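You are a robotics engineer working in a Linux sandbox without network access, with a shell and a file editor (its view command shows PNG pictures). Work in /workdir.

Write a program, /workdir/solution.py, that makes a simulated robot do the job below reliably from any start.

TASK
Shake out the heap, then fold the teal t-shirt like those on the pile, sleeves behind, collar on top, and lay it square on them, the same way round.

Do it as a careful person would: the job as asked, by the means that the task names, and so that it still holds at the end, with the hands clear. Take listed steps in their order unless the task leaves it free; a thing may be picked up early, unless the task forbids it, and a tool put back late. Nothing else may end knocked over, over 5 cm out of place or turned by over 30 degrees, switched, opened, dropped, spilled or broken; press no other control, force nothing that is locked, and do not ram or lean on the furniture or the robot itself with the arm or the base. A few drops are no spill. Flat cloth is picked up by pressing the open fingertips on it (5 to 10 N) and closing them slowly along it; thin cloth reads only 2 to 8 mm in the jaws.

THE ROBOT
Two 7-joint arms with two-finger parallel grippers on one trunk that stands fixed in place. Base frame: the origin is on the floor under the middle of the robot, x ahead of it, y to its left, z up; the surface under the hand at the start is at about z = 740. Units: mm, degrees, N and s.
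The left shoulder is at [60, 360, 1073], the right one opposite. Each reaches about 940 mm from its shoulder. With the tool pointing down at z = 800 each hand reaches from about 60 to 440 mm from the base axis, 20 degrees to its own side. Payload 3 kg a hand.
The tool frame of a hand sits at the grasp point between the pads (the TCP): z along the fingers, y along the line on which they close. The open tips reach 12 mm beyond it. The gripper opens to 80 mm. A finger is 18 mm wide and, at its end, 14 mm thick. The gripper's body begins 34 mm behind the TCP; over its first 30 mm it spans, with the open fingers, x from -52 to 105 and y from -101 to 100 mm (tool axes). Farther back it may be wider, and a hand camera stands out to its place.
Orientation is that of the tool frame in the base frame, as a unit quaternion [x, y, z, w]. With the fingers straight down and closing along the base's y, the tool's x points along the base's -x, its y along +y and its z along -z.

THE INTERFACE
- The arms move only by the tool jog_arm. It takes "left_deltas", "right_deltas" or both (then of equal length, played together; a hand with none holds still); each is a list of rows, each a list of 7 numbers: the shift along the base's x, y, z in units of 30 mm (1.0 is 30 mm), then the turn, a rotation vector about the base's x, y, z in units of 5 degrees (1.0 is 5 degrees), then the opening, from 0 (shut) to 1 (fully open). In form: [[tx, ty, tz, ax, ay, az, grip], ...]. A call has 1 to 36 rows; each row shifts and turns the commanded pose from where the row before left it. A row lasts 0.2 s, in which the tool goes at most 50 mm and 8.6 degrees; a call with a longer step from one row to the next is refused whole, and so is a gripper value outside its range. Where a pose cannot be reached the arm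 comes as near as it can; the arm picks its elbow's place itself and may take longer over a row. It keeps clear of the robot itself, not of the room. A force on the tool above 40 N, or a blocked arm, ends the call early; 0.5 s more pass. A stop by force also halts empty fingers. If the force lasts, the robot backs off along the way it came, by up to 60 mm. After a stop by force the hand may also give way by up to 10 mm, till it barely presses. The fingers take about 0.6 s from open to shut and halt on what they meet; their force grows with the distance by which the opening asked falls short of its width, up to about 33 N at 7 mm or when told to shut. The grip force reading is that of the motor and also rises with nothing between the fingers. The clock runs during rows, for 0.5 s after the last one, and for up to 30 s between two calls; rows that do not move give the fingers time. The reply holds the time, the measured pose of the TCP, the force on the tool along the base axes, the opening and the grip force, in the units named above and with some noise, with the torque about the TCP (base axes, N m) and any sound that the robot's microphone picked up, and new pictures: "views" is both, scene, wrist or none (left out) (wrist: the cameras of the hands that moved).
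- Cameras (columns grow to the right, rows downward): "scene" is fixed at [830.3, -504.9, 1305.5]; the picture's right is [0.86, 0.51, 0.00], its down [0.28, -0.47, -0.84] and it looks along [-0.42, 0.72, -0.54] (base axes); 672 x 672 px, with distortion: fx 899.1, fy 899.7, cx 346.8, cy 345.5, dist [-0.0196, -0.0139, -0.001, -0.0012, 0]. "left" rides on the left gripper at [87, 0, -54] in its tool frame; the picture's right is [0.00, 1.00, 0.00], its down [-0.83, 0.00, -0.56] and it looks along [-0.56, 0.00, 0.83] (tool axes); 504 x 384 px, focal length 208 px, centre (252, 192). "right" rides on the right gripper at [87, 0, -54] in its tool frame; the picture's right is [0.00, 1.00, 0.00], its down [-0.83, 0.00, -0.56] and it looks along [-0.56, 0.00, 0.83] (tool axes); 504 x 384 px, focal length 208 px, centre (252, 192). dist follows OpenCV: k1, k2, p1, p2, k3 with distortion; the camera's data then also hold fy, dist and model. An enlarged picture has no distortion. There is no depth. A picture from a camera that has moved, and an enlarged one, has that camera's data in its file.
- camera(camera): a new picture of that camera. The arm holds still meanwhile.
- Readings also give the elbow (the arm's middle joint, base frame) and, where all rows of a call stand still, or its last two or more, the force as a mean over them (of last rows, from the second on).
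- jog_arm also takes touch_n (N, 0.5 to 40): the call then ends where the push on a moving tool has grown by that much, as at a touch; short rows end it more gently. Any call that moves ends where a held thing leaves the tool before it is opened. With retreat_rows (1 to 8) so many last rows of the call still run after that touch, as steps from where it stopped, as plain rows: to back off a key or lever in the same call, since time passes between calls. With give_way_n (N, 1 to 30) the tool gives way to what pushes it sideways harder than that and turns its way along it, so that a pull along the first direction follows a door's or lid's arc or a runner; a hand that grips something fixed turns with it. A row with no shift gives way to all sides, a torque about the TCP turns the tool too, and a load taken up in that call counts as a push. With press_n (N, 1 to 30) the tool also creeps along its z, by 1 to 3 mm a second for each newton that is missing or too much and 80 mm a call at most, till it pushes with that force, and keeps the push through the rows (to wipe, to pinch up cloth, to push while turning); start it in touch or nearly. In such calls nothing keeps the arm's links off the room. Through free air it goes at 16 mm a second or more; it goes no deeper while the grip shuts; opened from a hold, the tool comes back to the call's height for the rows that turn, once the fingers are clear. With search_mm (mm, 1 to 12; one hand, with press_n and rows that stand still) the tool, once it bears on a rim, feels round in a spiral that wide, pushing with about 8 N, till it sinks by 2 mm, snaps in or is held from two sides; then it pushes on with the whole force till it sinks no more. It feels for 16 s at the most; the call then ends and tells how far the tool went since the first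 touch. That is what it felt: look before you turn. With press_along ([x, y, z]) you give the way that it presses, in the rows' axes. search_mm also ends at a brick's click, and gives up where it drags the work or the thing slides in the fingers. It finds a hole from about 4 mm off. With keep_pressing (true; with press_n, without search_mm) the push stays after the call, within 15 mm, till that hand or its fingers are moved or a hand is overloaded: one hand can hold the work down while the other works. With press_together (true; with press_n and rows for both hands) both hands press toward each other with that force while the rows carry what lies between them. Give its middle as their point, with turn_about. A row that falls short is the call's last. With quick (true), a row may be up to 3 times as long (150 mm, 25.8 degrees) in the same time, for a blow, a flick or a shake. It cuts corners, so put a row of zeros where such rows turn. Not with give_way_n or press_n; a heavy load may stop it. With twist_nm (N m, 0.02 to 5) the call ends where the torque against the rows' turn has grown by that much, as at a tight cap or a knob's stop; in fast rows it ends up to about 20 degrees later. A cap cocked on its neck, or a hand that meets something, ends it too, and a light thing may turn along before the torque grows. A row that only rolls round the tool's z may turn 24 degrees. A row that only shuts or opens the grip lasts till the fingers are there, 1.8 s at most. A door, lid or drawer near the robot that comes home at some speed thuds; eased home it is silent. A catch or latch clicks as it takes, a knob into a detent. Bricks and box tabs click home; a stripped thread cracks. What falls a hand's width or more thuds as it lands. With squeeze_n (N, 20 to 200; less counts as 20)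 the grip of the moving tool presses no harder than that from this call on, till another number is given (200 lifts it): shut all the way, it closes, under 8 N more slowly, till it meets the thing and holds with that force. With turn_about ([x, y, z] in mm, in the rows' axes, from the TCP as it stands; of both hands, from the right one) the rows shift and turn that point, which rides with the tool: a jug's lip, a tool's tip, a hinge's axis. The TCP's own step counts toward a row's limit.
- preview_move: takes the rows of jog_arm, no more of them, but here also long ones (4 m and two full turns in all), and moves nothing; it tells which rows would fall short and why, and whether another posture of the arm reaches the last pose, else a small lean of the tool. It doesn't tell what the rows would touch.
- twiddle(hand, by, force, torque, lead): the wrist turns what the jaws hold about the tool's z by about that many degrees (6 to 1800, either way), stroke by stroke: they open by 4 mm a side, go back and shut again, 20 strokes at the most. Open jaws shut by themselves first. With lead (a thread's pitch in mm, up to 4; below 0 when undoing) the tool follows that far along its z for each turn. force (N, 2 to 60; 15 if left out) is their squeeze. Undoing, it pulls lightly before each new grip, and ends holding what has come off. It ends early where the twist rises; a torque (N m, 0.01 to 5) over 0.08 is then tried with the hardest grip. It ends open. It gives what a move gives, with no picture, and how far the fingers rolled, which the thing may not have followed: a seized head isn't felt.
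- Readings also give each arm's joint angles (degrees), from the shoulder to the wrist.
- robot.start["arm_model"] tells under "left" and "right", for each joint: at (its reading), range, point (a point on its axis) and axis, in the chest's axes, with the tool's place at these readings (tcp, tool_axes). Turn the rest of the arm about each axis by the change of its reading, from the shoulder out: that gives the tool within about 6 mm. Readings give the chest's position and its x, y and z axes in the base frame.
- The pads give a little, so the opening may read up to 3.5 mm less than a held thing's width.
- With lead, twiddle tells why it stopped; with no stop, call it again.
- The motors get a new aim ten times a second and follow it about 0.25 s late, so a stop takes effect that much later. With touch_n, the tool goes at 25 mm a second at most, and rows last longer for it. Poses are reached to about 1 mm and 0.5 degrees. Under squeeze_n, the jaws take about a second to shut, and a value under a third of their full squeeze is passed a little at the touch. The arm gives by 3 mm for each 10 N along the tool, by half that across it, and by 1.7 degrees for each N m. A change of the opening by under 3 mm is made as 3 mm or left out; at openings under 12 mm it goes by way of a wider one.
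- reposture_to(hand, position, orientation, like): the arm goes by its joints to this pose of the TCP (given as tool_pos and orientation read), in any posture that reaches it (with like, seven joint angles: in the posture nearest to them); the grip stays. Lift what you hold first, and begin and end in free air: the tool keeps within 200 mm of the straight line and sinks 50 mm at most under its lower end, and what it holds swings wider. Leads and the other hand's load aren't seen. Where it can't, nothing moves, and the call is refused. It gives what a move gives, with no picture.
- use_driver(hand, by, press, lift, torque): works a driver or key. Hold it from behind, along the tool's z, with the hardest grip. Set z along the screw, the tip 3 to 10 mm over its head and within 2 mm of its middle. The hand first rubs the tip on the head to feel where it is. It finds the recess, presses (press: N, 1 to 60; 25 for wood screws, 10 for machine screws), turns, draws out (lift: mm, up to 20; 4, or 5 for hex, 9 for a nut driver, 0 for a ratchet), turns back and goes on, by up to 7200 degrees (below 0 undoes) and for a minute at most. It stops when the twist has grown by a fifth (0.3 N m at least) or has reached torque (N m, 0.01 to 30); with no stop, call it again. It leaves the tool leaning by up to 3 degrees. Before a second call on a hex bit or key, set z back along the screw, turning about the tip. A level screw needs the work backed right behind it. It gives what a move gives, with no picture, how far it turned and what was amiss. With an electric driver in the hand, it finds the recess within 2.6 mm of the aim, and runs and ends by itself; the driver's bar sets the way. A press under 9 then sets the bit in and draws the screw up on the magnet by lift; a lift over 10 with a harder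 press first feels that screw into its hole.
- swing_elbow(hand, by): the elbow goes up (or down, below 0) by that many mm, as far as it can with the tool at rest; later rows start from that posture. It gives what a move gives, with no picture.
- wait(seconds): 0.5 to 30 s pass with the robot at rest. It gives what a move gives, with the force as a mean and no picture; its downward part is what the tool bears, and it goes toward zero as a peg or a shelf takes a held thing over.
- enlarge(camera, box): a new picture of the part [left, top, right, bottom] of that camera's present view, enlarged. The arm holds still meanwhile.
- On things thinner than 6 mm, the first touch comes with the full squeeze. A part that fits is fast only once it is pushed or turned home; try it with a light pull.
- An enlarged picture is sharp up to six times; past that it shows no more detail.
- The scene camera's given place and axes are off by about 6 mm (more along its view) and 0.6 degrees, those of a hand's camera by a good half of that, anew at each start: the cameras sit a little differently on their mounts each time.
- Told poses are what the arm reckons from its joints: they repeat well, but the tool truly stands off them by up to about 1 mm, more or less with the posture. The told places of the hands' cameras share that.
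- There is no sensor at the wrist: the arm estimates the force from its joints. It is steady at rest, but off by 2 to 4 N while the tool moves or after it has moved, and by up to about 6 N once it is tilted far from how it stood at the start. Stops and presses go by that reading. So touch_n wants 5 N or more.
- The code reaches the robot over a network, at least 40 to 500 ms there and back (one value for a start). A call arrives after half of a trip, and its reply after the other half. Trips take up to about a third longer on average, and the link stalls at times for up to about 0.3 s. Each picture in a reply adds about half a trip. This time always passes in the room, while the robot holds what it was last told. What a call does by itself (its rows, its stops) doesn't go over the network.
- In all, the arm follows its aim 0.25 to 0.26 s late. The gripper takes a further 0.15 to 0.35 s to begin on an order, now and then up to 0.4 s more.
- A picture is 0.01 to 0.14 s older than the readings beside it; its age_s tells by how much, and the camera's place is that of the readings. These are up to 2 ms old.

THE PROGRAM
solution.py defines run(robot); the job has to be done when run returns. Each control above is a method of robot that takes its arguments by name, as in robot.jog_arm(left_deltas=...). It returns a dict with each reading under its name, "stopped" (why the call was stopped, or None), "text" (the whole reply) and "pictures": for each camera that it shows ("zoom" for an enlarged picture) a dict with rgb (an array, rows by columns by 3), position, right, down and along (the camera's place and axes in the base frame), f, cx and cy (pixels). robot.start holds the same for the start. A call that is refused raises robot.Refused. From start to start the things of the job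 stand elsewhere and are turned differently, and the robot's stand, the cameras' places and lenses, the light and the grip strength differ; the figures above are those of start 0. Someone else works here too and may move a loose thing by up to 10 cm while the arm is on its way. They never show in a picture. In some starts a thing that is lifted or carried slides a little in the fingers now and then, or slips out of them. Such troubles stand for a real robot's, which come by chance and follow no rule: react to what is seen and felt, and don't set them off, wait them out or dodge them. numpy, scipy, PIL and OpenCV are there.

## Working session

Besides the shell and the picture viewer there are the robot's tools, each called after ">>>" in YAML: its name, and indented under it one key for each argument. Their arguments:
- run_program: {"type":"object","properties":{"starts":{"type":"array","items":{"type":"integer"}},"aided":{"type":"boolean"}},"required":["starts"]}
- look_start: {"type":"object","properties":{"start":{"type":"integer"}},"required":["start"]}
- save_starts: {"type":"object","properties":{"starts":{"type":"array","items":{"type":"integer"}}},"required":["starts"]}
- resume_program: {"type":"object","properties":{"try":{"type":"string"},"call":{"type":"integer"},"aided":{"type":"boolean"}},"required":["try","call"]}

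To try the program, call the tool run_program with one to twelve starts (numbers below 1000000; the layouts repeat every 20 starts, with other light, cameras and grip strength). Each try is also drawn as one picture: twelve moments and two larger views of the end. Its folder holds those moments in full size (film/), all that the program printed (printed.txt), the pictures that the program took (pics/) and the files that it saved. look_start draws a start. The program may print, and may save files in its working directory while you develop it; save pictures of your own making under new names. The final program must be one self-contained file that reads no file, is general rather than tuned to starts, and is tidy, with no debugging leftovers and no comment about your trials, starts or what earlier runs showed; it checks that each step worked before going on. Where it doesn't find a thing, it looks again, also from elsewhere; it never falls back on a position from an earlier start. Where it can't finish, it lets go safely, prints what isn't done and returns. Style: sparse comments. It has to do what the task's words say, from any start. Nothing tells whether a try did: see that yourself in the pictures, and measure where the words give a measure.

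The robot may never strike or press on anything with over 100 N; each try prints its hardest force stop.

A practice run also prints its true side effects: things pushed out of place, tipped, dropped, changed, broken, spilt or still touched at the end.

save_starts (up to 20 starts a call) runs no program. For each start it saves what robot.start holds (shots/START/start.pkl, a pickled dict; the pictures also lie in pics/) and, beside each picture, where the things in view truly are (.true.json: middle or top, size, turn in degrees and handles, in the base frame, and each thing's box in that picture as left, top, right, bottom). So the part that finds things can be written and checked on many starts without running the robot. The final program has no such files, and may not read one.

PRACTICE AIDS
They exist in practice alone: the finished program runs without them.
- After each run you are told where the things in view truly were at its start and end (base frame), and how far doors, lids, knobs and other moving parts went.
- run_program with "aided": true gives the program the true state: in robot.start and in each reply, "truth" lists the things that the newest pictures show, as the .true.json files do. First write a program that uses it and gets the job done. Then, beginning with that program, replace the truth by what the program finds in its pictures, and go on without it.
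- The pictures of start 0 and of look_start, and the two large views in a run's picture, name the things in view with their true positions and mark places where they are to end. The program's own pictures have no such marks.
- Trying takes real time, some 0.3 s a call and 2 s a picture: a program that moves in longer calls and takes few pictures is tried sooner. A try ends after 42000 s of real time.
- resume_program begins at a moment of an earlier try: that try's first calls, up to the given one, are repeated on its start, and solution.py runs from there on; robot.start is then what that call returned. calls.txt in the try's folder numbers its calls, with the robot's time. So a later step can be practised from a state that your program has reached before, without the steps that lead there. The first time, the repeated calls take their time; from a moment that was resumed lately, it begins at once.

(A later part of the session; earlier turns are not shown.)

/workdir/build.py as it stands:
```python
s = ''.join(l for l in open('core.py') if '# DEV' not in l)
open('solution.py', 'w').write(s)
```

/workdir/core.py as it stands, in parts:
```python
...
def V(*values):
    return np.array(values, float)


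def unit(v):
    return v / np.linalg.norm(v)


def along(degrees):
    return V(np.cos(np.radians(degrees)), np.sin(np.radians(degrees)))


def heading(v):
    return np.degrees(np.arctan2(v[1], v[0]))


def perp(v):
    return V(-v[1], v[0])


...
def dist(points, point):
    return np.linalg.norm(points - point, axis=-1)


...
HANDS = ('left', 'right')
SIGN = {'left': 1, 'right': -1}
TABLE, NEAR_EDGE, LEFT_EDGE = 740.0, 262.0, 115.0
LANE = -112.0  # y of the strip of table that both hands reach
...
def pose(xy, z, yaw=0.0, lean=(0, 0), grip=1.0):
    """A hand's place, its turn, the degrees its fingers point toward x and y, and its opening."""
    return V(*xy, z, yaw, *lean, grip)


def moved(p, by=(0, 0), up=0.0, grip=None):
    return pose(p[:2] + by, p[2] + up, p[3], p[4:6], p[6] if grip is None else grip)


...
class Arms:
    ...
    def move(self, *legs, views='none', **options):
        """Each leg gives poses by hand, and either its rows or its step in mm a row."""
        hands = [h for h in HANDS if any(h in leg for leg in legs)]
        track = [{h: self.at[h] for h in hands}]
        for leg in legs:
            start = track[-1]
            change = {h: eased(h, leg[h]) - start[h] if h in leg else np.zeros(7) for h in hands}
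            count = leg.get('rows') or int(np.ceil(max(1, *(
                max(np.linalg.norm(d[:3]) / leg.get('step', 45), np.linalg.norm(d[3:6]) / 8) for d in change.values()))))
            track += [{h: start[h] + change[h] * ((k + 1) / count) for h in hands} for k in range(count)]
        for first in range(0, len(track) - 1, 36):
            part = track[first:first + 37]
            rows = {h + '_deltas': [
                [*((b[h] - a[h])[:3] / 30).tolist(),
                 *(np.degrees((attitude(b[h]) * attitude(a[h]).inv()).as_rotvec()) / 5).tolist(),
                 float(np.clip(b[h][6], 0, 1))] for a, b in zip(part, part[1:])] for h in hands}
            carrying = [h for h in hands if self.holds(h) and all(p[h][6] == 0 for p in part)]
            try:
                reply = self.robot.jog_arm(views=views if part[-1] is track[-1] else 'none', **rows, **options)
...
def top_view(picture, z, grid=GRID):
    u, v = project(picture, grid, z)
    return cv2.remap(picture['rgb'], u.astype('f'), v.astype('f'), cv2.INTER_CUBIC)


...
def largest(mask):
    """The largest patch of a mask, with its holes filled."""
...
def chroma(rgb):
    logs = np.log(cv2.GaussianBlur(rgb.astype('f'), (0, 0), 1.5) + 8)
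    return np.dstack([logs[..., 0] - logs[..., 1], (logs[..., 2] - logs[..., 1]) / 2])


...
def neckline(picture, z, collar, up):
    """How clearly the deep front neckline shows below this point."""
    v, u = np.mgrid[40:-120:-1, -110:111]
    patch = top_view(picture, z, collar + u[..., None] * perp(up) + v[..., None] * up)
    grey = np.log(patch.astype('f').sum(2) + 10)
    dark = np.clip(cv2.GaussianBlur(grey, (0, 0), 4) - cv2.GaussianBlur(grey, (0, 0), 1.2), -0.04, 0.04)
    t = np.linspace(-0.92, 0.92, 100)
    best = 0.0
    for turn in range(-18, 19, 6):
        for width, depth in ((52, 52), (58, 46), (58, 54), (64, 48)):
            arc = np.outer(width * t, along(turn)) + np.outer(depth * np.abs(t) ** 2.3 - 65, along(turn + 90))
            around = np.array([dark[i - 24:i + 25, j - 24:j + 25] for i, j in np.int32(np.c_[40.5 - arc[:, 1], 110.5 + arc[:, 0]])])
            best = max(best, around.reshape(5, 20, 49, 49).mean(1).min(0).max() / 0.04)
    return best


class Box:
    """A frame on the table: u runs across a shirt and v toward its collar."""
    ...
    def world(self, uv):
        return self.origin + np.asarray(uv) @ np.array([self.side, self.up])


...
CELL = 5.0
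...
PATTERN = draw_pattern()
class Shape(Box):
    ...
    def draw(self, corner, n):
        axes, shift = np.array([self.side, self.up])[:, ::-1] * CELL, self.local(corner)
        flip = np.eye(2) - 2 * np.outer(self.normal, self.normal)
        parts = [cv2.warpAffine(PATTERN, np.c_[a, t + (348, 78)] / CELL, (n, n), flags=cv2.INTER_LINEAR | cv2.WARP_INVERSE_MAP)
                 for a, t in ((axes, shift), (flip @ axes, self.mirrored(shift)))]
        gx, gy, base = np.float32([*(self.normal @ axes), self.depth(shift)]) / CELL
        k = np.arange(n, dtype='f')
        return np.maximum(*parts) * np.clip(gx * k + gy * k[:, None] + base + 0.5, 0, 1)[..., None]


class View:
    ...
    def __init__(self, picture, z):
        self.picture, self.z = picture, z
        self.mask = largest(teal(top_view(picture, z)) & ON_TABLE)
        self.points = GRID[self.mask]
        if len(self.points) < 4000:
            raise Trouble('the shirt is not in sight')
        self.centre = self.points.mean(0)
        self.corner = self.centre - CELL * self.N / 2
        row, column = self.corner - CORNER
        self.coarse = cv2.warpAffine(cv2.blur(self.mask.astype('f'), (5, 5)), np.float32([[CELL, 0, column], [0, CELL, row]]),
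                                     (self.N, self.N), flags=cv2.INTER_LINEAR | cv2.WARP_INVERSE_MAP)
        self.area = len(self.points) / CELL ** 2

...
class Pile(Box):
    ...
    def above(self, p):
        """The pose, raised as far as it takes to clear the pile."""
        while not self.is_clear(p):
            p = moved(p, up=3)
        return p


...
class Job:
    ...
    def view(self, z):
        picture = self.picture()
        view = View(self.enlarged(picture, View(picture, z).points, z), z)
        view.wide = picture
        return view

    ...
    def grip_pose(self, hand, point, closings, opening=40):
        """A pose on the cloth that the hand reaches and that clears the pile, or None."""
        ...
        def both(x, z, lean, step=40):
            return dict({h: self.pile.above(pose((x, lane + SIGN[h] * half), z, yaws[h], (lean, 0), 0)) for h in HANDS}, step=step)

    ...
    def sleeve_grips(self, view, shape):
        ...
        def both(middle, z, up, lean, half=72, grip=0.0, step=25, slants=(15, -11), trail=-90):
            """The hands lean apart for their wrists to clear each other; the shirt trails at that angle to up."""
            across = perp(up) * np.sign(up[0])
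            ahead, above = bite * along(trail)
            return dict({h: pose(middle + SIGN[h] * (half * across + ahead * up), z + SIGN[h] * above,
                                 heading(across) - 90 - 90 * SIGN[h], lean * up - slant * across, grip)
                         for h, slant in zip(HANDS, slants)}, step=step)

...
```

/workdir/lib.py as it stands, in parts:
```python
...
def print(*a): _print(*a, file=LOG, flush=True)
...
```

```bash
cd /workdir && sed -n 420,740p core.py
```

```text
        super().__init__(box.origin, box.up)

    def left_edge(self):
        return self.origin[1] + (abs(self.side[1]) * self.width + abs(self.up[1]) * self.length) / 2

    def route(self, target, direction, slack):
        """Poses along an arc that leads close to this place and direction, and how far right of its middle to push the pile."""
        chord, first = target - self.origin, heading(self.up)
        turn, drift = wrap(direction - first, 0), wrap(heading(chord) - first - 90, 0, 180)
        turn += np.clip(np.clip(turn, 2 * drift - 14, 2 * drift + 14) - turn, -slack, slack)
        turn = np.clip(turn, *np.linalg.norm(chord) * V(-0.19, 0.19))
        square = wrap(first + turn / 2 + 90, heading(chord), 180)
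        course = along(np.clip(heading(chord), square - 9, square + 9))
        chord = course * chord[1] / course[1]
        poses = [Box(self.origin + t * chord - perp(chord) * np.radians(turn) * t * (1 - t) / 2, along(first + t * turn))
                 for t in np.linspace(0, 1, 9)]
        return poses, np.clip(210 * turn / np.linalg.norm(chord) - 14, -42, 28)

    def covers(self, xy, margin):
        return (np.abs(self.local(xy)) < V(self.width, self.length) / 2 + margin).all(-1)

    def is_clear(self, p):
        points = hull(p)
        return not (self.covers(points[:, :2], 12) & (points[:, 2] < self.top + 6)).any()

    def above(self, p):
        """The pose, raised as far as it takes to clear the pile."""
        while not self.is_clear(p):
            p = moved(p, up=3)
        return p


# ---------------------------------------------------------------- the job

LOOSE, HALF, STRIP, PACKET, STACKED, CHECKED, DONE = range(7)
STACKING_PLACE = V(465, -372)  # where both hands reach over the pile


class Job:
    def __init__(self, robot):
        self.robot, self.arms = robot, Arms(robot)
        self.pile, self.tried = None, []
        self.stage, self.up, self.side = LOOSE, X, 1
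        self.failures = self.lays = self.poor_stacks = 0

    def picture(self):
        return self.robot.camera(camera='right')['pictures']['right']

    def enlarged(self, picture, points, z):
        """An enlarged picture of these points, from the right hand's present view."""
        u, v = project(picture, points, z)
        box = np.clip([u.min() - 8, v.min() - 8, u.max() + 8, v.max() + 8], 0, picture['rgb'].shape[1::-1] * 2)
        try:
            return self.robot.enlarge(camera='right', box=[int(c) for c in box])['pictures']['zoom']
        except self.robot.Refused:
            return picture

    def view(self, z):
        picture = self.picture()
        view = View(self.enlarged(picture, View(picture, z).points, z), z)
        view.wide = picture
        return view

    def look(self, z):
        self.arms.home()
        for place in ((480, -450), (700, -250), None):
            try:
                view = self.view(z)
                if dist(view.centre, self.arms.at['right'][:2]) < 260 or place is None:
                    return view
                place = np.clip(view.centre, (440, -600), (700, -100))
            except Trouble:
                if place is None:
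                    raise
            self.arms.move({'right': looking_down(place, 1220, 8)})

    def shows_front(self, view, collar, up):
        square = collar - 35 * up + 130 * np.array([X, -X, Y, -Y])
        return neckline(self.enlarged(view.wide, square, view.z), view.z, collar, up) > 0.55

    # ------------------------------------------------------------ the pile

    def sight_pile(self, z, *first):
        """The points of the pile's top shirt, which is the teal one once it is stacked."""
        for place in (*first, (480, -500), (480, -150), (650, -650)):
            for _ in range(2):
                self.arms.move({'right': looking_down(place, 1160)})
                picture = self.picture()
                rgb = top_view(picture, z)
                points = GRID[largest(teal(rgb) & ON_TABLE) if self.stage >= STACKED else top_of_pile(rgb)]
                if len(points) < 15000:
                    break
                if dist(points.mean(0), place) < 35:
                    return points, picture
                place = points.mean(0)
        raise Trouble('the pile is not in sight')

    def find_pile(self):
        """Measures the top shirt of the pile; its height is the one at which two views agree."""
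        guess = TABLE + 45
        middle = self.sight_pile(guess)[0].mean(0)
        cameras, middles = [], []
        for side in (-1, 1):
            self.arms.move({'right': looking_down(middle + side * 90 * Y, 1160)})
            picture = self.picture()
            cameras.append(np.array(picture['position']))
            middles.append(GRID[top_of_pile(top_view(picture, guess))][:, 1].mean())
        a, b = cameras
        top = a[2] - (a[2] - guess) / (1 - (middles[1] - middles[0]) / (b - a)[1])
        if not TABLE < top < TABLE + 150:
            raise Trouble('the pile could not be measured')
        points, picture = self.sight_pile(top, middle)
        zoom = self.enlarged(picture, points + 0.3 * (points - points.mean(0)), top)
        box, width, length = rectangle(points, np.linalg.eigh(np.cov(points.T))[1][:, 1])
        up = max((box.up, -box.up), key=lambda up: neckline(zoom, top, box.origin + up * (length / 2 - 10), up))
        box, width, length = rectangle(points, up)
        colour = np.median(chroma(top_view(picture, top))[dist(GRID, box.origin) < 60], 0)
        self.pile = Pile(box, width + 10, length + 14, top + 8, colour)  # its edges are rounded and its middle bulges

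    def locate_pile(self):
        pile = self.pile
        points = self.sight_pile(pile.top + (12 if self.stage >= STACKED else -8), pile.origin)[0]
        box = rectangle(points, pile.up)[0]
        return Box(box.world(-pile.shift), box.up)

    def check_pile(self):
        """If someone has moved the pile, it belongs in its new place."""
        pile, box = self.pile, self.locate_pile()
        if dist(box.origin, pile.origin) > 25:
            pile.home = Box(pile.home.origin + box.origin - pile.origin, pile.home.up)
        pile.place(box)

    def slide_pile(self, target, direction, slack=0):
        """Pushes the pile's board by its long edge with both open fingertips."""
        arms, pile = self.arms, self.pile
        route, lever = pile.route(target, direction, slack)
        way = np.sign(target[1] - pile.origin[1])

        def behind(box, gap, z, step):
            ahead = way * np.sign(box.side[1]) * box.side
            place = box.origin - ahead * (pile.width / 2 + 32 + gap) - lever * perp(ahead)
            return {'right': pose(place, z, heading(ahead) - 180 * way, 38 * ahead), 'step': step}

        arms.move(behind(pile, 38, 920, 45), behind(pile, 38, 790, 35), behind(pile, 38, TABLE + 19, 8))
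        with suppress(Trouble):
            arms.move(*[behind(box, 0, TABLE + 19, 12) for box in route], touch_n=20)
        p = arms.at['right']
        pile.place(min(route, key=lambda box: dist(behind(box, 0, 0, 0)['right'][:2], p[:2])))
        back = moved(p, -25 * unit(p[4:6]), 8)
        arms.move({'right': back}, {'right': moved(back, up=200)})
        pile.place(self.locate_pile())

    def make_room(self):
        """Slides the pile off the lane, far enough for a hand to take the sleeve there."""
        if self.pile.left_edge() > -440:
            self.check_pile()
        if self.pile.left_edge() > -440:
            self.slide_pile(V(470, self.pile.origin[1] - 455 - self.pile.left_edge()), heading(self.pile.up))

    # ------------------------------------------------------------ taking hold

    def grip_pose(self, hand, point, closings, opening=40):
        """A pose on the cloth that the hand reaches and that clears the pile, or None."""
        z = self.pile.top + 24 if self.pile.covers(point, -10) else TABLE + 15
        for closing in closings:
            own = heading(outward(hand, point)) - 30 * SIGN[hand]
            first = wrap(heading(closing) + 90, own, 180)
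            for tilt in (0, 8, -8, 16, 24):
                for yaw in (first, first - 180 * np.sign(first - easy_yaw(hand, point))):
                    p = pose(point, z, yaw, -tilt * along(yaw), opening / 80)
                    if reaches(hand, p) and self.pile.is_clear(p):
                        return p
        return None

    def pinch(self, grips, view=None, slides=None, thickness=5):
        """Presses the open fingertips on the cloth and closes them, sliding as they close."""
        arms = self.arms
        if any(p is None for p in grips.values()):
            raise Trouble('the cloth is out of reach')
        over = {h: moved(p, up=np.clip(arms.at[h][2] - p[2], 45, 125)) for h, p in grips.items()}
        reply = arms.move(over, views='wrist' if view else 'none')
        for h, p in grips.items() if view else ():
            disc = dist(GRID, p[:2]) < 45
            now = teal(top_view(reply['pictures'][h], view.z))[disc]
            if np.mean(now != view.mask[disc]) > 0.25 + thickness / 50:
                raise Trouble('the shirt is no longer where it was')
        arms.move({h: moved(p, up=thickness + 20) for h, p in grips.items()},
                  dict({h: moved(p, up=thickness) for h, p in grips.items()}, step=10))
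        for _ in range(4):
            reply = arms.move(dict({h: arms.at[h] for h in grips}, rows=3 + thickness // 3), press_n=7)
            if all(reply[h + '_ft_force'][2] > 4 for h in grips):
                break
        bare = [h for h in grips if hull(arms.at[h])[:, 2].min() < TABLE + 1.2 and not arms.at[h][4:6].round(-1).any()]
        if bare:  # fingertips that straddle the cloth would judder on the table
            arms.move(dict({h: moved(arms.at[h], up=1 + 0.3 * reply[h + '_ft_force'][2]) for h in bare}, rows=2))
        slides = slides or {h: 4 * along(p[3]) for h, p in grips.items()}
        arms.move(dict({h: moved(arms.at[h], slides[h], grip=0) for h in grips}, rows=7), **({} if bare else {'press_n': 7}))
        for h in grips:
            if not arms.holds(h):
                raise Trouble(f'the {h} hand caught no cloth')

    def graspable(self, points):
        inside = (points[:, 0] > NEAR_EDGE + 12) & (points[:, 1] < LEFT_EDGE - 12)
        return points[inside & (self.pile.covers(points, -25) | ~self.pile.covers(points, 40))]

    def tip_grip(self, hand, view, points, out):
        """A grip just inside the farthest of these points, and deeper inside after a miss."""
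        points = self.graspable(points)
        while len(points) > 200:
            tip = points[np.argmax(points @ out)]
            middle = points[dist(points, tip) < 34 + 14 * min(self.failures, 3)].mean(0)
            p = self.grip_pose(hand, middle, (perp(out), out))
            if p is not None:
                return p
            points = points[points @ out < tip @ out - 12]
        return None

    def let_go(self, away, tilt=0):
        """Opens the hands, wipes the held edge flat, tilting the fingers that way, and rises."""
        opened = {h: moved(p, grip=0.35) for h, p in self.arms.at.items() if p[6] == 0}
        wiped = {h: self.pile.above(pose(p[:2] + away, p[2] + 6, p[3], p[4:6] + tilt * unit(away), p[6]))
                 for h, p in opened.items()}
        self.arms.move(dict(opened, rows=1), dict(wiped, step=14), {h: moved(p, up=45) for h, p in wiped.items()})

    def rise(self, hands, by=110):
        """Goes up, and outward where the arm is folded tight."""
        legs = {}
        for h in hands:
            p = self.arms.at[h]
            out = outward(h, p[:2])
            legs[h] = moved(p, unit(out) * np.clip(400 - np.linalg.norm(out), 0, 90), by)
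        self.arms.move(legs)

    # ------------------------------------------------------------ shaking out

    def lay(self, yaws, half, length, way, end, height):
        """Shakes the shirt out between both hands and draws it down onto the table, toward the way given."""
        arms = self.arms
        lane = min(LANE, LEFT_EDGE - 35 - half)
        self.lays, self.tried = self.lays + 1, []

        def both(x, z, lean, step=40):
            return dict({h: self.pile.above(pose((x, lane + SIGN[h] * half), z, yaws[h], (lean, 0), 0)) for h in HANDS}, step=step)

        top = TABLE + length
        arms.move({h: moved(arms.at[h], up=50) for h in HANDS}, both(540, top + 150, 10))
        arms.shake(HANDS, 130)
        start, lean = (290, -15) if way > 0 else (770, 35)
        arms.move(both(start, top + 50, lean), {'rows': 3}, both(start + 38 * way, top + 10, lean),
                  both(end - 25 * way, height + 22, 11 * way), both(end, height, 12 * way, step=25))
        self.let_go(30 * way * X)
        self.rise(HANDS)

    def held_line(self):
        """The hands' turns once the line between them is square to the robot, and half its length."""
        span = self.arms.at['left'][:2] - self.arms.at['right'][:2]
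        return {h: self.arms.at[h][3] + 90 - heading(span) for h in HANDS}, np.linalg.norm(span) / 2

    def hang(self, grip, view):
        """Lifts the shirt by one point and shakes it; returns its lowest point."""
        arms = self.arms
        high, watch = pose((520, -20), 1290, 0, (15, 0), 0), pose((520, -380), 915, 90, (0, 42))
        arms.move({'right': pose((520, -560), 1050, 45), 'left': moved(grip, 150 * Y, 260)}, {'left': moved(grip, up=200)})
        self.pinch({'left': grip}, view, thickness=14)
        self.rise(['left'], 200)
        arms.move({'left': high})
        arms.shake(['left'], 140)
        if self.pile.left_edge() > -440:
            arms.move({'left': moved(high, 50 * Y)})
            self.make_room()
        picture = arms.move({'right': watch, 'left': high}, {'rows': 2}, views='wrist')['pictures']['right']
        points = teal_points(picture, 1, high[1])
        if points[:, 2].max() < 1020:
            raise Trouble('the shirt does not hang from the hand')
        low = points[np.argmin(points[:, 2])]
        return high[2] - low[2], low[0] - high[0]

    def shake_out(self, view, grip):
        """Hangs the shirt from this grip, takes the lowest point with the other hand and spreads it."""
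        arms = self.arms
        if grip is None:
            return self.fetch(view)
        length, offset = self.hang(grip, view)
        x = np.clip(480 - offset, 440, 560)
        picture = arms.move({'left': pose((x, -140), TABLE + length + 15, 0, (10, 0), 0), 'right': pose((500, -430), 1000, 90)},
                            {'left': pose((x, 92), TABLE + max(length - 170, 130), grip=0),
                             'right': pose((500, -172), 1020, 90, (0, -22), 0.5), 'step': 35},
                            views='wrist')['pictures']['right']
        view = View(picture, TABLE + 4)
        grip = self.tip_grip('right', view, view.points[view.points[:, 1] < -75], -Y)
        self.pinch({'right': grip})
        self.lay({'left': 0, 'right': grip[3]}, min((length - 25) / 2, 240), 250, -1, 385, 785)
        self.lays, self.tried = 0, [arms.at[h][:2] for h in HANDS]

    def fetch(self, view):
        """The right hand brings the shirt to where both hands reach it."""
        self.pinch({'right': self.tip_grip('right', view, view.points, Y)}, view, thickness=14)
        self.rise(['right'], 350)
        self.put_down()

    def hanging_grip(self, view, shape):
        """A grip on a sleeve that lies bare, or else on the tip farthest from those tried last."""
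        if shape.misfit < 0.12 and self.failures < 2:
            sleeves = [shape.place(uv) for uv in (V(205, 295), V(-205, 295)) if shape.is_bare(uv)]
            for tip in sorted(sleeves, key=lambda p: -p[1]):
                grip = self.tip_grip('left', view, view.near(tip, 75), unit(tip - view.centre))
                if grip is not None:
                    return grip
        points = self.graspable(view.points)
        if len(points) < 500:
            points = view.points
        gaps = np.min([dist(points, old) for old in self.tried[-3:] or [view.centre]], 0)
        self.tried.append(points[np.argmax(gaps)])
        return self.tip_grip('left', view, view.points, unit(self.tried[-1] - view.centre))

    def sleeve_grips(self, view, shape):
        ends = [V(195 * s, 310) for s in (1, -1)]
        if not all(shape.is_bare(uv) for uv in ends):
            return None
        ends = sorted(map(shape.place, ends), key=lambda p: -p[1])
        out = unit(ends[0] - ends[1])
```

```bash
cd /workdir && sed -n 740,1045p core.py
```

```text
        out = unit(ends[0] - ends[1])
        grips = {h: self.tip_grip(h, view, view.near(p, 75), SIGN[h] * out) for h, p in zip(HANDS, ends)}
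        if any(p is None for p in grips.values()) or grips['left'][1] - grips['right'][1] < 220:
            return None
        return grips

    def hem_grips(self, view, shape):
        """Grips across the hem at its two corners, and the way from the hem into the shirt."""
        corners = [V(145 * s, 15) for s in (1, -1)]
        depths = [shape.depth(uv) for uv in corners]
        if depths[0] * depths[1] < 900 or not all(shape.is_bare(uv) for uv in corners):
            return None
        inward = unit(shape.place(V(0, 20)) - shape.place(V(0, 10)))
        if abs(inward[0]) < 0.75:
            return None
        across, grips = perp(inward) * np.sign(inward[0]), {}
        for h, corner in zip(HANDS, sorted(map(shape.place, corners), key=lambda p: -p[1])):
            side = view.edge(corner + 22 * inward, SIGN[h] * across)
            point = view.edge(side - 14 * SIGN[h] * across, -inward, 70) + 8 * inward
            grips[h] = self.grip_pose(h, point, [inward])
            if grips[h] is None or point[1] > LEFT_EDGE - 5:
                return None
        return grips, inward

    def is_spread(self, view, shape):
        """Whether the shirt lies flat and straight in the lane, its collar away from where the pile has it."""
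        slack = 1 + 0.25 * max(0, self.lays - 1)
        x, y = np.abs(shape.world((0, 220)) - (510, LANE))
        u = shape.local(view.points)[:, 0]
        return (shape.misfit < 0.06 * slack and shape.up[0] * self.pile.up[0] < 0 and abs(shape.up[1]) < 0.1 * slack
                and x < 35 * slack and y < 22 * slack and min(u.max(), -u.min()) > 160 + 25 / slack)

    def spread(self, view):
        """One step toward a shirt that lies flat and face down; returns its shape once it does."""
        shape = view.fit_flat()
        if self.is_spread(view, shape):
            self.decided(view, shape, 'spread')  # DEV
            if not self.shows_front(view, shape.world((0, 430)), shape.up):
                return shape
            # with its right sleeve taken to the left, it comes down the other way up
            self.shake_out(view, self.tip_grip('left', view, view.points, -Y))
            return None
        if shape.misfit > 0.1:
            shape = view.fit_folded()
        hem = self.hem_grips(view, shape) if shape.misfit < 0.1 and self.lays < 5 and self.failures < 3 else None
        sleeves = self.sleeve_grips(view, shape) if shape.misfit < 0.12 and self.lays < 3 and self.failures < 3 else None
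        self.decided(view, shape, hem, sleeves)  # DEV
        if hem:
            grips, inward = hem
            self.pinch(grips, view, {h: 12 * inward for h in HANDS})
            yaws, half = self.held_line()
            way = np.sign(self.pile.up[0])
            self.lay(yaws, min(half + 7, 146), 420, way, 710 if way > 0 else 345, 763)
        elif sleeves:
            self.pinch(sleeves, view, thickness=10)
            self.lay(*self.held_line(), 320, -1, 370, 775)
        else:
            self.shake_out(view, self.hanging_grip(view, shape))
        return None

    # ------------------------------------------------------------ folding

    def carry_over(self, ends, heights):
        """Both hands swing what they hold over to the end poses."""
        legs = []
        for angle in np.linspace(0, np.pi, 11)[1:]:
            share = (1 - np.cos(angle)) / 2
            legs.append(dict({h: moved(self.arms.at[h] + share * (p - self.arms.at[h]), up=heights[h] * np.sin(angle))
                              for h, p in ends.items()}, step=30))
        self.arms.move(*legs)

    def fold_side(self, view, shape, side):
        """Folds one side, with its sleeve, onto the back; the hem end comes out narrower, to lie hidden."""
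        arms, half = self.arms, self.pile.width / 2
        out = side * shape.side
        own, other = HANDS if out[1] > 0 else HANDS[::-1]
        hem_hand, sleeve_hand = (own, other) if shape.up[0] < 0 else (other, own)
        corner = view.edge(view.edge(shape.world((side * 140, 10)), -shape.up) + 16 * shape.up, out) - 8 * out
        sleeve = shape.local(view.near(shape.world((side * 200, 320)), 90)) * (side, 1)
        sleeve = sleeve[sleeve[:, 1] > 300]
        room = (LEFT_EDGE - 8 - shape.world((0, 320))[1]) / max(out[1], 0.01)
        reach = min(sleeve[:, 0].max(initial=0) - (30 if self.failures else 10), 215, room)
        if reach < 140:
            raise Trouble('the sleeve is not where it should be')
        cuff = shape.world((side * reach, np.median(sleeve[np.abs(sleeve[:, 0] - reach) < 3, 1])))
        grips = {hem_hand: self.grip_pose(hem_hand, corner, [out, unit(out - 0.8 * shape.up)]),
                 sleeve_hand: self.grip_pose(sleeve_hand, cuff, [out, unit(out + 0.5 * shape.up), unit(out - 0.5 * shape.up)])}
        if any(p is None for p in grips.values()):
            raise Trouble('the side of the shirt is out of reach')
        aside = pose((480, 200 * SIGN[other]), 870, grips[other][3], grip=0.5)
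        arms.move({own: moved(grips[own], up=260), other: aside}, {other: moved(grips[other], up=62)})
        closings = {h: along(p[3] + 90) for h, p in grips.items()}
        self.pinch(grips, view, {h: -(18 if h == hem_hand else 14) * c * np.sign(c @ out) for h, c in closings.items()})
        ends, heights = {}, {}
        for h, u, line, short, z in ((hem_hand, side * shape.local(corner)[0], half - 8, 20, 768),
                                     (sleeve_hand, reach, half + (16 if self.stage == HALF else 2), 41, 774)):
            p = arms.at[h]
            ends[h] = pose(p[:2] + out * (2 * line - u + short - side * shape.local(p[:2])[0]), z, p[3], grip=0)
            heights[h] = 0.75 * (u - line - 14)
        self.carry_over(ends, heights)
        self.stage += 1
        self.let_go(-14 * out)
        arms.move({own: moved(arms.at[own], up=200)}, {other: aside})

    def fold_length(self, view, strip, length):
        """Folds the hem up to the back of the collar; the hands lean so that the outer fingers get behind every layer."""
        arms = self.arms
        across = perp(strip.up) * np.sign(strip.up[0])
        grips = {}
        for h in HANDS:
            point = view.edge(strip.world((0, -length / 2)) + 71 * SIGN[h] * across, -strip.up) + 14 * strip.up
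            grips[h] = pose(point, TABLE + 15, heading(across) - 90 - 90 * SIGN[h], 8 * strip.up - 15 * SIGN[h] * across, 50 / 80)
        arms.move({h: moved(p, 70 * SIGN[h] * across + (540 - p[0]) * X / 4, 200) for h, p in grips.items()})
        self.pinch(grips, view, {h: 23 * strip.up for h in HANDS}, thickness=9)
        top = 2 * (self.pile.length + 2) - length
        ends = {h: pose(strip.world((0, length / 2 - top - 47)) + 71 * SIGN[h] * across, 780, p[3], p[4:6] - 16 * strip.up, 0)
                for h, p in grips.items()}
        self.carry_over(ends, {h: 150 for h in HANDS})
        self.stage = PACKET
        self.let_go(50 * strip.up, 20)
        arms.move({h: moved(arms.at[h], up=45) for h in HANDS},
                  {h: moved(arms.at[h], 110 * SIGN[h] * across + (520 - arms.at[h][0]) * X / 2, 130) for h in HANDS})

    # ------------------------------------------------------------ stacking

    def swing(self, pictures):
        """How far the lower end of the folded shirt hangs to the left of the hands' middle."""
        left, right = (self.arms.at[h][:3] for h in HANDS)
        middle, across = (left + right) / 2, unit((left - right)[:2])
        try:
            points = {h: teal_points(pictures[h], 2, middle[2] - 168) - middle for h in HANDS}
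        except Trouble:
            return 0.0
        sides = [SIGN[h] * np.percentile(SIGN[h] * points[h][:, :2] @ across, 99.8) for h in HANDS]
        self.swung(sides)  # DEV
        return np.mean(sides)

    def stack(self, view, packet, length):
        """Both hands lift the folded shirt by its fold and draw it down onto the pile, which turns it face up."""
        arms, pile = self.arms, self.pile
        bite = 0.0  # how much deeper than the mean the left hand holds the fold

        def both(middle, z, up, lean, half=72, grip=0.0, step=25, slants=(15, -11), trail=-90):
            """The hands lean apart for their wrists to clear each other; the shirt trails at that angle to up."""
            across = perp(up) * np.sign(up[0])
            ahead, above = bite * along(trail)
            return dict({h: pose(middle + SIGN[h] * (half * across + ahead * up), z + SIGN[h] * above,
                                 heading(across) - 90 - 90 * SIGN[h], lean * up - slant * across, grip)
                         for h, slant in zip(HANDS, slants)}, step=step)

        def over(v, height, lean, step, trail, grip=0.0):
            return both(pile.world((0, v - 6 - length / 2)), pile.top + height, pile.up, lean, grip=grip, step=step, trail=trail)

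        up, beside_pile = packet.up, (17, 2)
        fold = packet.world((0, -length / 2))
        fold = np.mean([view.edge(fold + u * packet.side, -up) for u in (-70, 70)], 0) + 8 * up
        grips = both(fold, TABLE + 19, up, 8, 70, 52 / 80, slants=beside_pile)
        arms.move(both(fold, TABLE + 240, up, 12, 130, 0.75, 45, beside_pile))
        self.pinch({h: grips[h] for h in HANDS}, view, {h: 24 * up for h in HANDS}, thickness=14)
        self.stage = LOOSE  # if it drops on the way, it has to be folded anew
        arms.move(both(fold + 48 * up, 820, up, 12, step=20, slants=beside_pile), both(fold + 100 * up, 940, up, 0))
        for _ in range(2):
            reply = arms.move(both(fold + 100 * up, 1030, up, 0), {'rows': 4}, views='wrist')
            swing = self.swing(reply['pictures'])
            bite = np.clip(bite + 0.5 * swing, -14, 14)
            if abs(swing) < 5:
                break
        arms.move(over(pile.length + 50, 255, 15, 30, -90), {'rows': 5})
        arms.move(over(pile.length + 50, 185, 15, 25, -90), over(pile.length - 40, 165, 15, 18, -75))
        arms.move(over(95, 95, 8, 18, -35), over(37, 34, 0, 14, 0))
        self.stage = STACKED
        arms.move(dict(over(37, 34, 0, 14, 0, 0.6), rows=2), over(11, 42, 0, 10, 0, 0.6), over(11, 144, 0, 45, 0, 0.6))
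        arms.move({'left': moved(arms.at['left'], 250 * Y + 80 * X, 80)})

    def is_neat(self):
        """Whether the shirt has the size of the pile, lies square on it and shows its collar at the right end."""
        pile = self.pile
        self.arms.home()
        self.arms.move({'right': looking_down(pile.origin, 1170)})
        view = self.view(pile.top + 12)
        box, width, length = rectangle(view.points, pile.up)
        pile.shift = pile.local(box.origin)
        size = V(pile.width, pile.length)
        edges = np.percentile(pile.local(view.points), [0.1, 99.9], 0) - np.outer([-0.5, 0.5], size)
        sticking_out = np.percentile(np.abs(box.local(view.points)[:, 0]), 99.9) - width / 2
        beyond = (np.abs(box.local(GRID)) - V(width, length) / 2).max(-1)
        uncovered = largest((dist(chroma(top_view(view.wide, pile.top)), pile.colour) < 0.17) & (np.abs(beyond - 70) < 50))
        self.decided(view, 'off %.0f %.0f turn %.0f' % (*pile.shift, wrap(heading(box.up) - heading(pile.up), 0)), width, length, 'edges %.0f %.0f %.0f %.0f stick %.0f' % (*edges.ravel(), sticking_out))  # DEV
        return (np.abs([*(V(width, length) - size), *edges.ravel()]).max() < 19 + 2 * self.poor_stacks
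                and sticking_out < 11 + self.poor_stacks and uncovered.sum() < 300
                and self.shows_front(view, box.world((0, length / 2 + 3)), box.up))

    # ------------------------------------------------------------ the order of work

    def return_pile(self):
        pile = self.pile
        for _ in range(3):
            if abs(pile.origin[1] - pile.home.origin[1]) > 18:
                self.slide_pile(pile.home.origin, heading(pile.home.up), slack=10)
        if dist(pile.origin, pile.home.origin) > 45:
            raise Trouble('the pile is not back in its place')

    def finish(self):
        """A poor stack is folded anew, twice at the most; then the pile goes back to its place."""
        if self.stage == STACKED and not self.is_neat():
            self.poor_stacks += 1
            if self.poor_stacks < 3:
                self.stage, self.pile.shift = LOOSE, V(0, 0)
                raise Trouble('the shirt does not lie neatly on the pile')
        self.stage = CHECKED
        self.return_pile()
        self.stage = DONE

    def step(self):
        """Looks at the shirt and takes it one stage on; a fold that went wrong is shaken out again."""
        pile = self.pile
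        if self.stage >= STACKED:
            return self.finish()
        view = self.look(TABLE + (4, 6, 8, 20)[self.stage])
        if self.stage == HALF:
            middle = view.centre - 38 * self.side * perp(self.up)
            shape = view.refine(*middle, heading(self.up), 90 + 90 * self.side, -pile.width / 2)
            self.decided(view, shape)  # DEV
            if shape.misfit < 0.09 and abs(shape.depth(V(self.side * pile.width / 2, 220))) < 22:
                return self.fold_side(view, shape, -self.side)
        elif self.stage in (STRIP, PACKET):
            box, width, length = rectangle(view.points, self.up)
            self.decided(view, width, length)  # DEV
            if self.stage == STRIP and abs(width - pile.width) < 25 and abs(length - COLLAR[1]) < 35:
                return self.fold_length(view, box, length)
            if self.stage == PACKET and abs(width - pile.width) < 25 and abs(length - pile.length) < 30:
                self.check_pile()
                if pile.origin[1] < STACKING_PLACE[1] - 18:
                    return self.slide_pile(STACKING_PLACE, wrap(8, heading(pile.up), 180))
                return self.stack(view, box, length)
        self.stage = LOOSE
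        shape = self.spread(view)
        if shape is not None:
            self.up, self.side = shape.up, int(np.sign(shape.side[1]))
            self.fold_side(view, shape, self.side)

    def clear_away(self, hands):
        """Opens these hands and takes them up together, then apart."""
        arms = self.arms
        lift = max(0, *(TABLE + 100 - arms.at[h][2] for h in hands))
        for up in (0, lift):
            with suppress(Trouble):
                arms.move({h: moved(arms.at[h], up=up, grip=max(arms.at[h][6], 0.5)) for h in hands})
        with suppress(Trouble):
            arms.move({h: moved(p, V((520 - p[0]) / 2, SIGN[h] * np.clip(380 - SIGN[h] * p[1], 0, 200)), np.clip(1000 - p[2], 0, 130))
                       for h, p in arms.at.items() if h in hands})

    def put_down(self):
        """Lays whatever hangs from the hands in the lane, and lets go."""
        arms = self.arms
        carrying = {h: p for h, p in arms.at.items() if arms.holds(h) and p[2] > TABLE + 130}
        if len(carrying) == 1:
            self.clear_away([h for h in HANDS if h not in carrying])
        if carrying:
            middle = np.mean([p[:2] for p in carrying.values()], 0)
            with suppress(Trouble):
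                arms.move({h: moved(p, V(600, LANE) - middle, max(0, 1100 - p[2])) for h, p in carrying.items()},
                          {h: self.pile.above(moved(p, V(440, LANE) - middle, TABLE + 100 - p[2])) for h, p in carrying.items()})
        self.clear_away(HANDS)

    def attempt(self, action):
        """Carries out the action; if it goes wrong, the hands let go and rise."""
        try:
            action()
            self.failures = 0
        except (Trouble, ValueError, IndexError) as trouble:
            print(f'Letting go to look again: {trouble}.')
            self.report(trouble)  # DEV
            self.put_down()
            self.failures += 1

    def work(self):
        for _ in range(48):
            self.attempt(self.step if self.pile else self.find_pile)
            if self.stage == DONE or self.failures == 8:
                break
            if self.failures == 4 and self.stage < CHECKED:
                self.stage = LOOSE
        if self.pile and self.stage < CHECKED:
            self.attempt(self.return_pile)
        self.arms.home()

    def outcome(self):
        if self.stage < STACKED:
            return 'Not done: the shirt is not folded and on the pile.'
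        if self.stage == STACKED or self.poor_stacks == 3:
            return 'Not done: the shirt lies on the pile, but not neatly.'
        if self.stage == CHECKED:
            return 'Not done: the shirt lies folded on the pile, but the pile is not back in its place.'
        return 'The shirt lies folded on the pile.'


def run(robot):
    job = Job(robot)
    job.work()
    print(job.outcome())
```

```bash
cd /workdir && cp core.py core_v6.py && cat > wrap_lines.py <<'EOF'
s = open('core.py').read()
def rep(a, b):
    global s
    assert s.count(a) == 1, (s.count(a), a)
    s = s.replace(a, b)
rep("""                max(np.linalg.norm(d[:3]) / leg.get('step', 45), np.linalg.norm(d[3:6]) / 8) for d in change.values()))))
""", """                max(np.linalg.norm(d[:3]) / leg.get('step', 45), np.linalg.norm(d[3:6]) / 8)
                for d in change.values()))))
""")
rep("""            around = np.array([dark[i - 24:i + 25, j - 24:j + 25] for i, j in np.int32(np.c_[40.5 - arc[:, 1], 110.5 + arc[:, 0]])])
""", """            around = np.array([dark[i - 24:i + 25, j - 24:j + 25]
                               for i, j in np.int32(np.c_[40.5 - arc[:, 1], 110.5 + arc[:, 0]])])
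""")
rep("""        parts = [cv2.warpAffine(PATTERN, np.c_[a, t + (348, 78)] / CELL, (n, n), flags=cv2.INTER_LINEAR | cv2.WARP_INVERSE_MAP)
""", """        parts = [cv2.warpAffine(PATTERN, np.c_[a, t + (348, 78)] / CELL, (n, n),
                                flags=cv2.INTER_LINEAR | cv2.WARP_INVERSE_MAP)
""")
rep("""        self.coarse = cv2.warpAffine(cv2.blur(self.mask.astype('f'), (5, 5)), np.float32([[CELL, 0, column], [0, CELL, row]]),
""", """        self.coarse = cv2.warpAffine(cv2.blur(self.mask.astype('f'), (5, 5)),
                                     np.float32([[CELL, 0, column], [0, CELL, row]]),
""")
rep('''        """Poses along an arc that leads close to this place and direction, and how far right of its middle to push the pile."""
''', '''        """Poses along an arc toward this place and direction, and how far right of its middle to push the pile."""
''')
rep("""        poses = [Box(self.origin + t * chord - perp(chord) * np.radians(turn) * t * (1 - t) / 2, along(first + t * turn))
                 for t in np.linspace(0, 1, 9)]
""", """        poses = [Box(self.origin + t * chord - perp(chord) * np.radians(turn) * t * (1 - t) / 2,
                     along(first + t * turn)) for t in np.linspace(0, 1, 9)]
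""")
rep("""        arms.move(dict({h: moved(arms.at[h], slides[h], grip=0) for h in grips}, rows=7), **({} if bare else {'press_n': 7}))
""", """        arms.move(dict({h: moved(arms.at[h], slides[h], grip=0) for h in grips}, rows=7),
                  **({} if bare else {'press_n': 7}))
""")
rep("""            return dict({h: self.pile.above(pose((x, lane + SIGN[h] * half), z, yaws[h], (lean, 0), 0)) for h in HANDS}, step=step)
""", """            return dict({h: self.pile.above(pose((x, lane + SIGN[h] * half), z, yaws[h], (lean, 0), 0))
                         for h in HANDS}, step=step)
""")
rep("""        arms.move({'right': pose((520, -560), 1050, 45), 'left': moved(grip, 150 * Y, 260)}, {'left': moved(grip, up=200)})
""", """        arms.move({'right': pose((520, -560), 1050, 45), 'left': moved(grip, 150 * Y, 260)},
                  {'left': moved(grip, up=200)})
""")
rep("""        picture = arms.move({'left': pose((x, -140), TABLE + length + 15, 0, (10, 0), 0), 'right': pose((500, -430), 1000, 90)},
""", """        picture = arms.move({'left': pose((x, -140), TABLE + length + 15, 0, (10, 0), 0),
                             'right': pose((500, -430), 1000, 90)},
""")
rep("""        sleeves = self.sleeve_grips(view, shape) if shape.misfit < 0.12 and self.lays < 3 and self.failures < 3 else None
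""", """        sleeves = (self.sleeve_grips(view, shape) if shape.misfit < 0.12 and self.lays < 3 and self.failures < 3
                   else None)
""")
rep("""                 sleeve_hand: self.grip_pose(sleeve_hand, cuff, [out, unit(out + 0.5 * shape.up), unit(out - 0.5 * shape.up)])}
""", """                 sleeve_hand: self.grip_pose(sleeve_hand, cuff,
                                             [out, unit(out + 0.5 * shape.up), unit(out - 0.5 * shape.up)])}
""")
rep('''        """Folds the hem up to the back of the collar; the hands lean so that the outer fingers get behind every layer."""
''', '''        """Folds the hem up to the back of the collar; the hands lean to get a finger behind every layer."""
''')
rep("""            grips[h] = pose(point, TABLE + 15, heading(across) - 90 - 90 * SIGN[h], 8 * strip.up - 15 * SIGN[h] * across, 50 / 80)
""", """            grips[h] = pose(point, TABLE + 15, heading(across) - 90 - 90 * SIGN[h],
                            8 * strip.up - 15 * SIGN[h] * across, 50 / 80)
""")
rep("""        ends = {h: pose(strip.world((0, length / 2 - top - 47)) + 71 * SIGN[h] * across, 780, p[3], p[4:6] - 16 * strip.up, 0)
                for h, p in grips.items()}
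""", """        ends = {h: pose(strip.world((0, length / 2 - top - 47)) + 71 * SIGN[h] * across, 780, p[3],
                        p[4:6] - 16 * strip.up, 0) for h, p in grips.items()}
""")
rep("""            return both(pile.world((0, v - 6 - length / 2)), pile.top + height, pile.up, lean, grip=grip, step=step, trail=trail)
""", """            return both(pile.world((0, v - 6 - length / 2)), pile.top + height, pile.up, lean,
                        grip=grip, step=step, trail=trail)
""")
rep("""        uncovered = largest((dist(chroma(top_view(view.wide, pile.top)), pile.colour) < 0.17) & (np.abs(beyond - 70) < 50))
""", """        uncovered = largest((dist(chroma(top_view(view.wide, pile.top)), pile.colour) < 0.17)
                            & (np.abs(beyond - 70) < 50))
""")
rep("""            arms.move({h: moved(p, V((520 - p[0]) / 2, SIGN[h] * np.clip(380 - SIGN[h] * p[1], 0, 200)), np.clip(1000 - p[2], 0, 130))
                       for h, p in arms.at.items() if h in hands})
""", """            arms.move({h: moved(p, V((520 - p[0]) / 2, SIGN[h] * np.clip(380 - SIGN[h] * p[1], 0, 200)),
                                np.clip(1000 - p[2], 0, 130)) for h, p in arms.at.items() if h in hands})
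""")
rep("""                          {h: self.pile.above(moved(p, V(440, LANE) - middle, TABLE + 100 - p[2])) for h, p in carrying.items()})
""", """                          {h: self.pile.above(moved(p, V(440, LANE) - middle, TABLE + 100 - p[2]))
                           for h, p in carrying.items()})
""")
open('core.py', 'w').write(s)
EOF
python3 wrap_lines.py && python3 - <<'EOF'
import ast
def norm(f):
    t = ast.parse(open(f).read())
    for n in ast.walk(t):
        if isinstance(n,(ast.FunctionDef,ast.ClassDef,ast.Module)) and ast.get_docstring(n): n.body=n.body[1:] or [ast.Pass()]
    return ast.dump(t)
print('same AST:', norm('core.py')==norm('core_v6.py'))
EOF
python3 build.py; awk 'length>120' solution.py | wc -l; grep -n "truth\|open(\|DEV\|decided\|swung\|report" solution.py; python3 -c "import solution; print('imports ok')"; md5sum solution.py
```

```text
same AST: True
0
imports ok
951c165b890637ac1c7bc2ee64a7558f  solution.py
```

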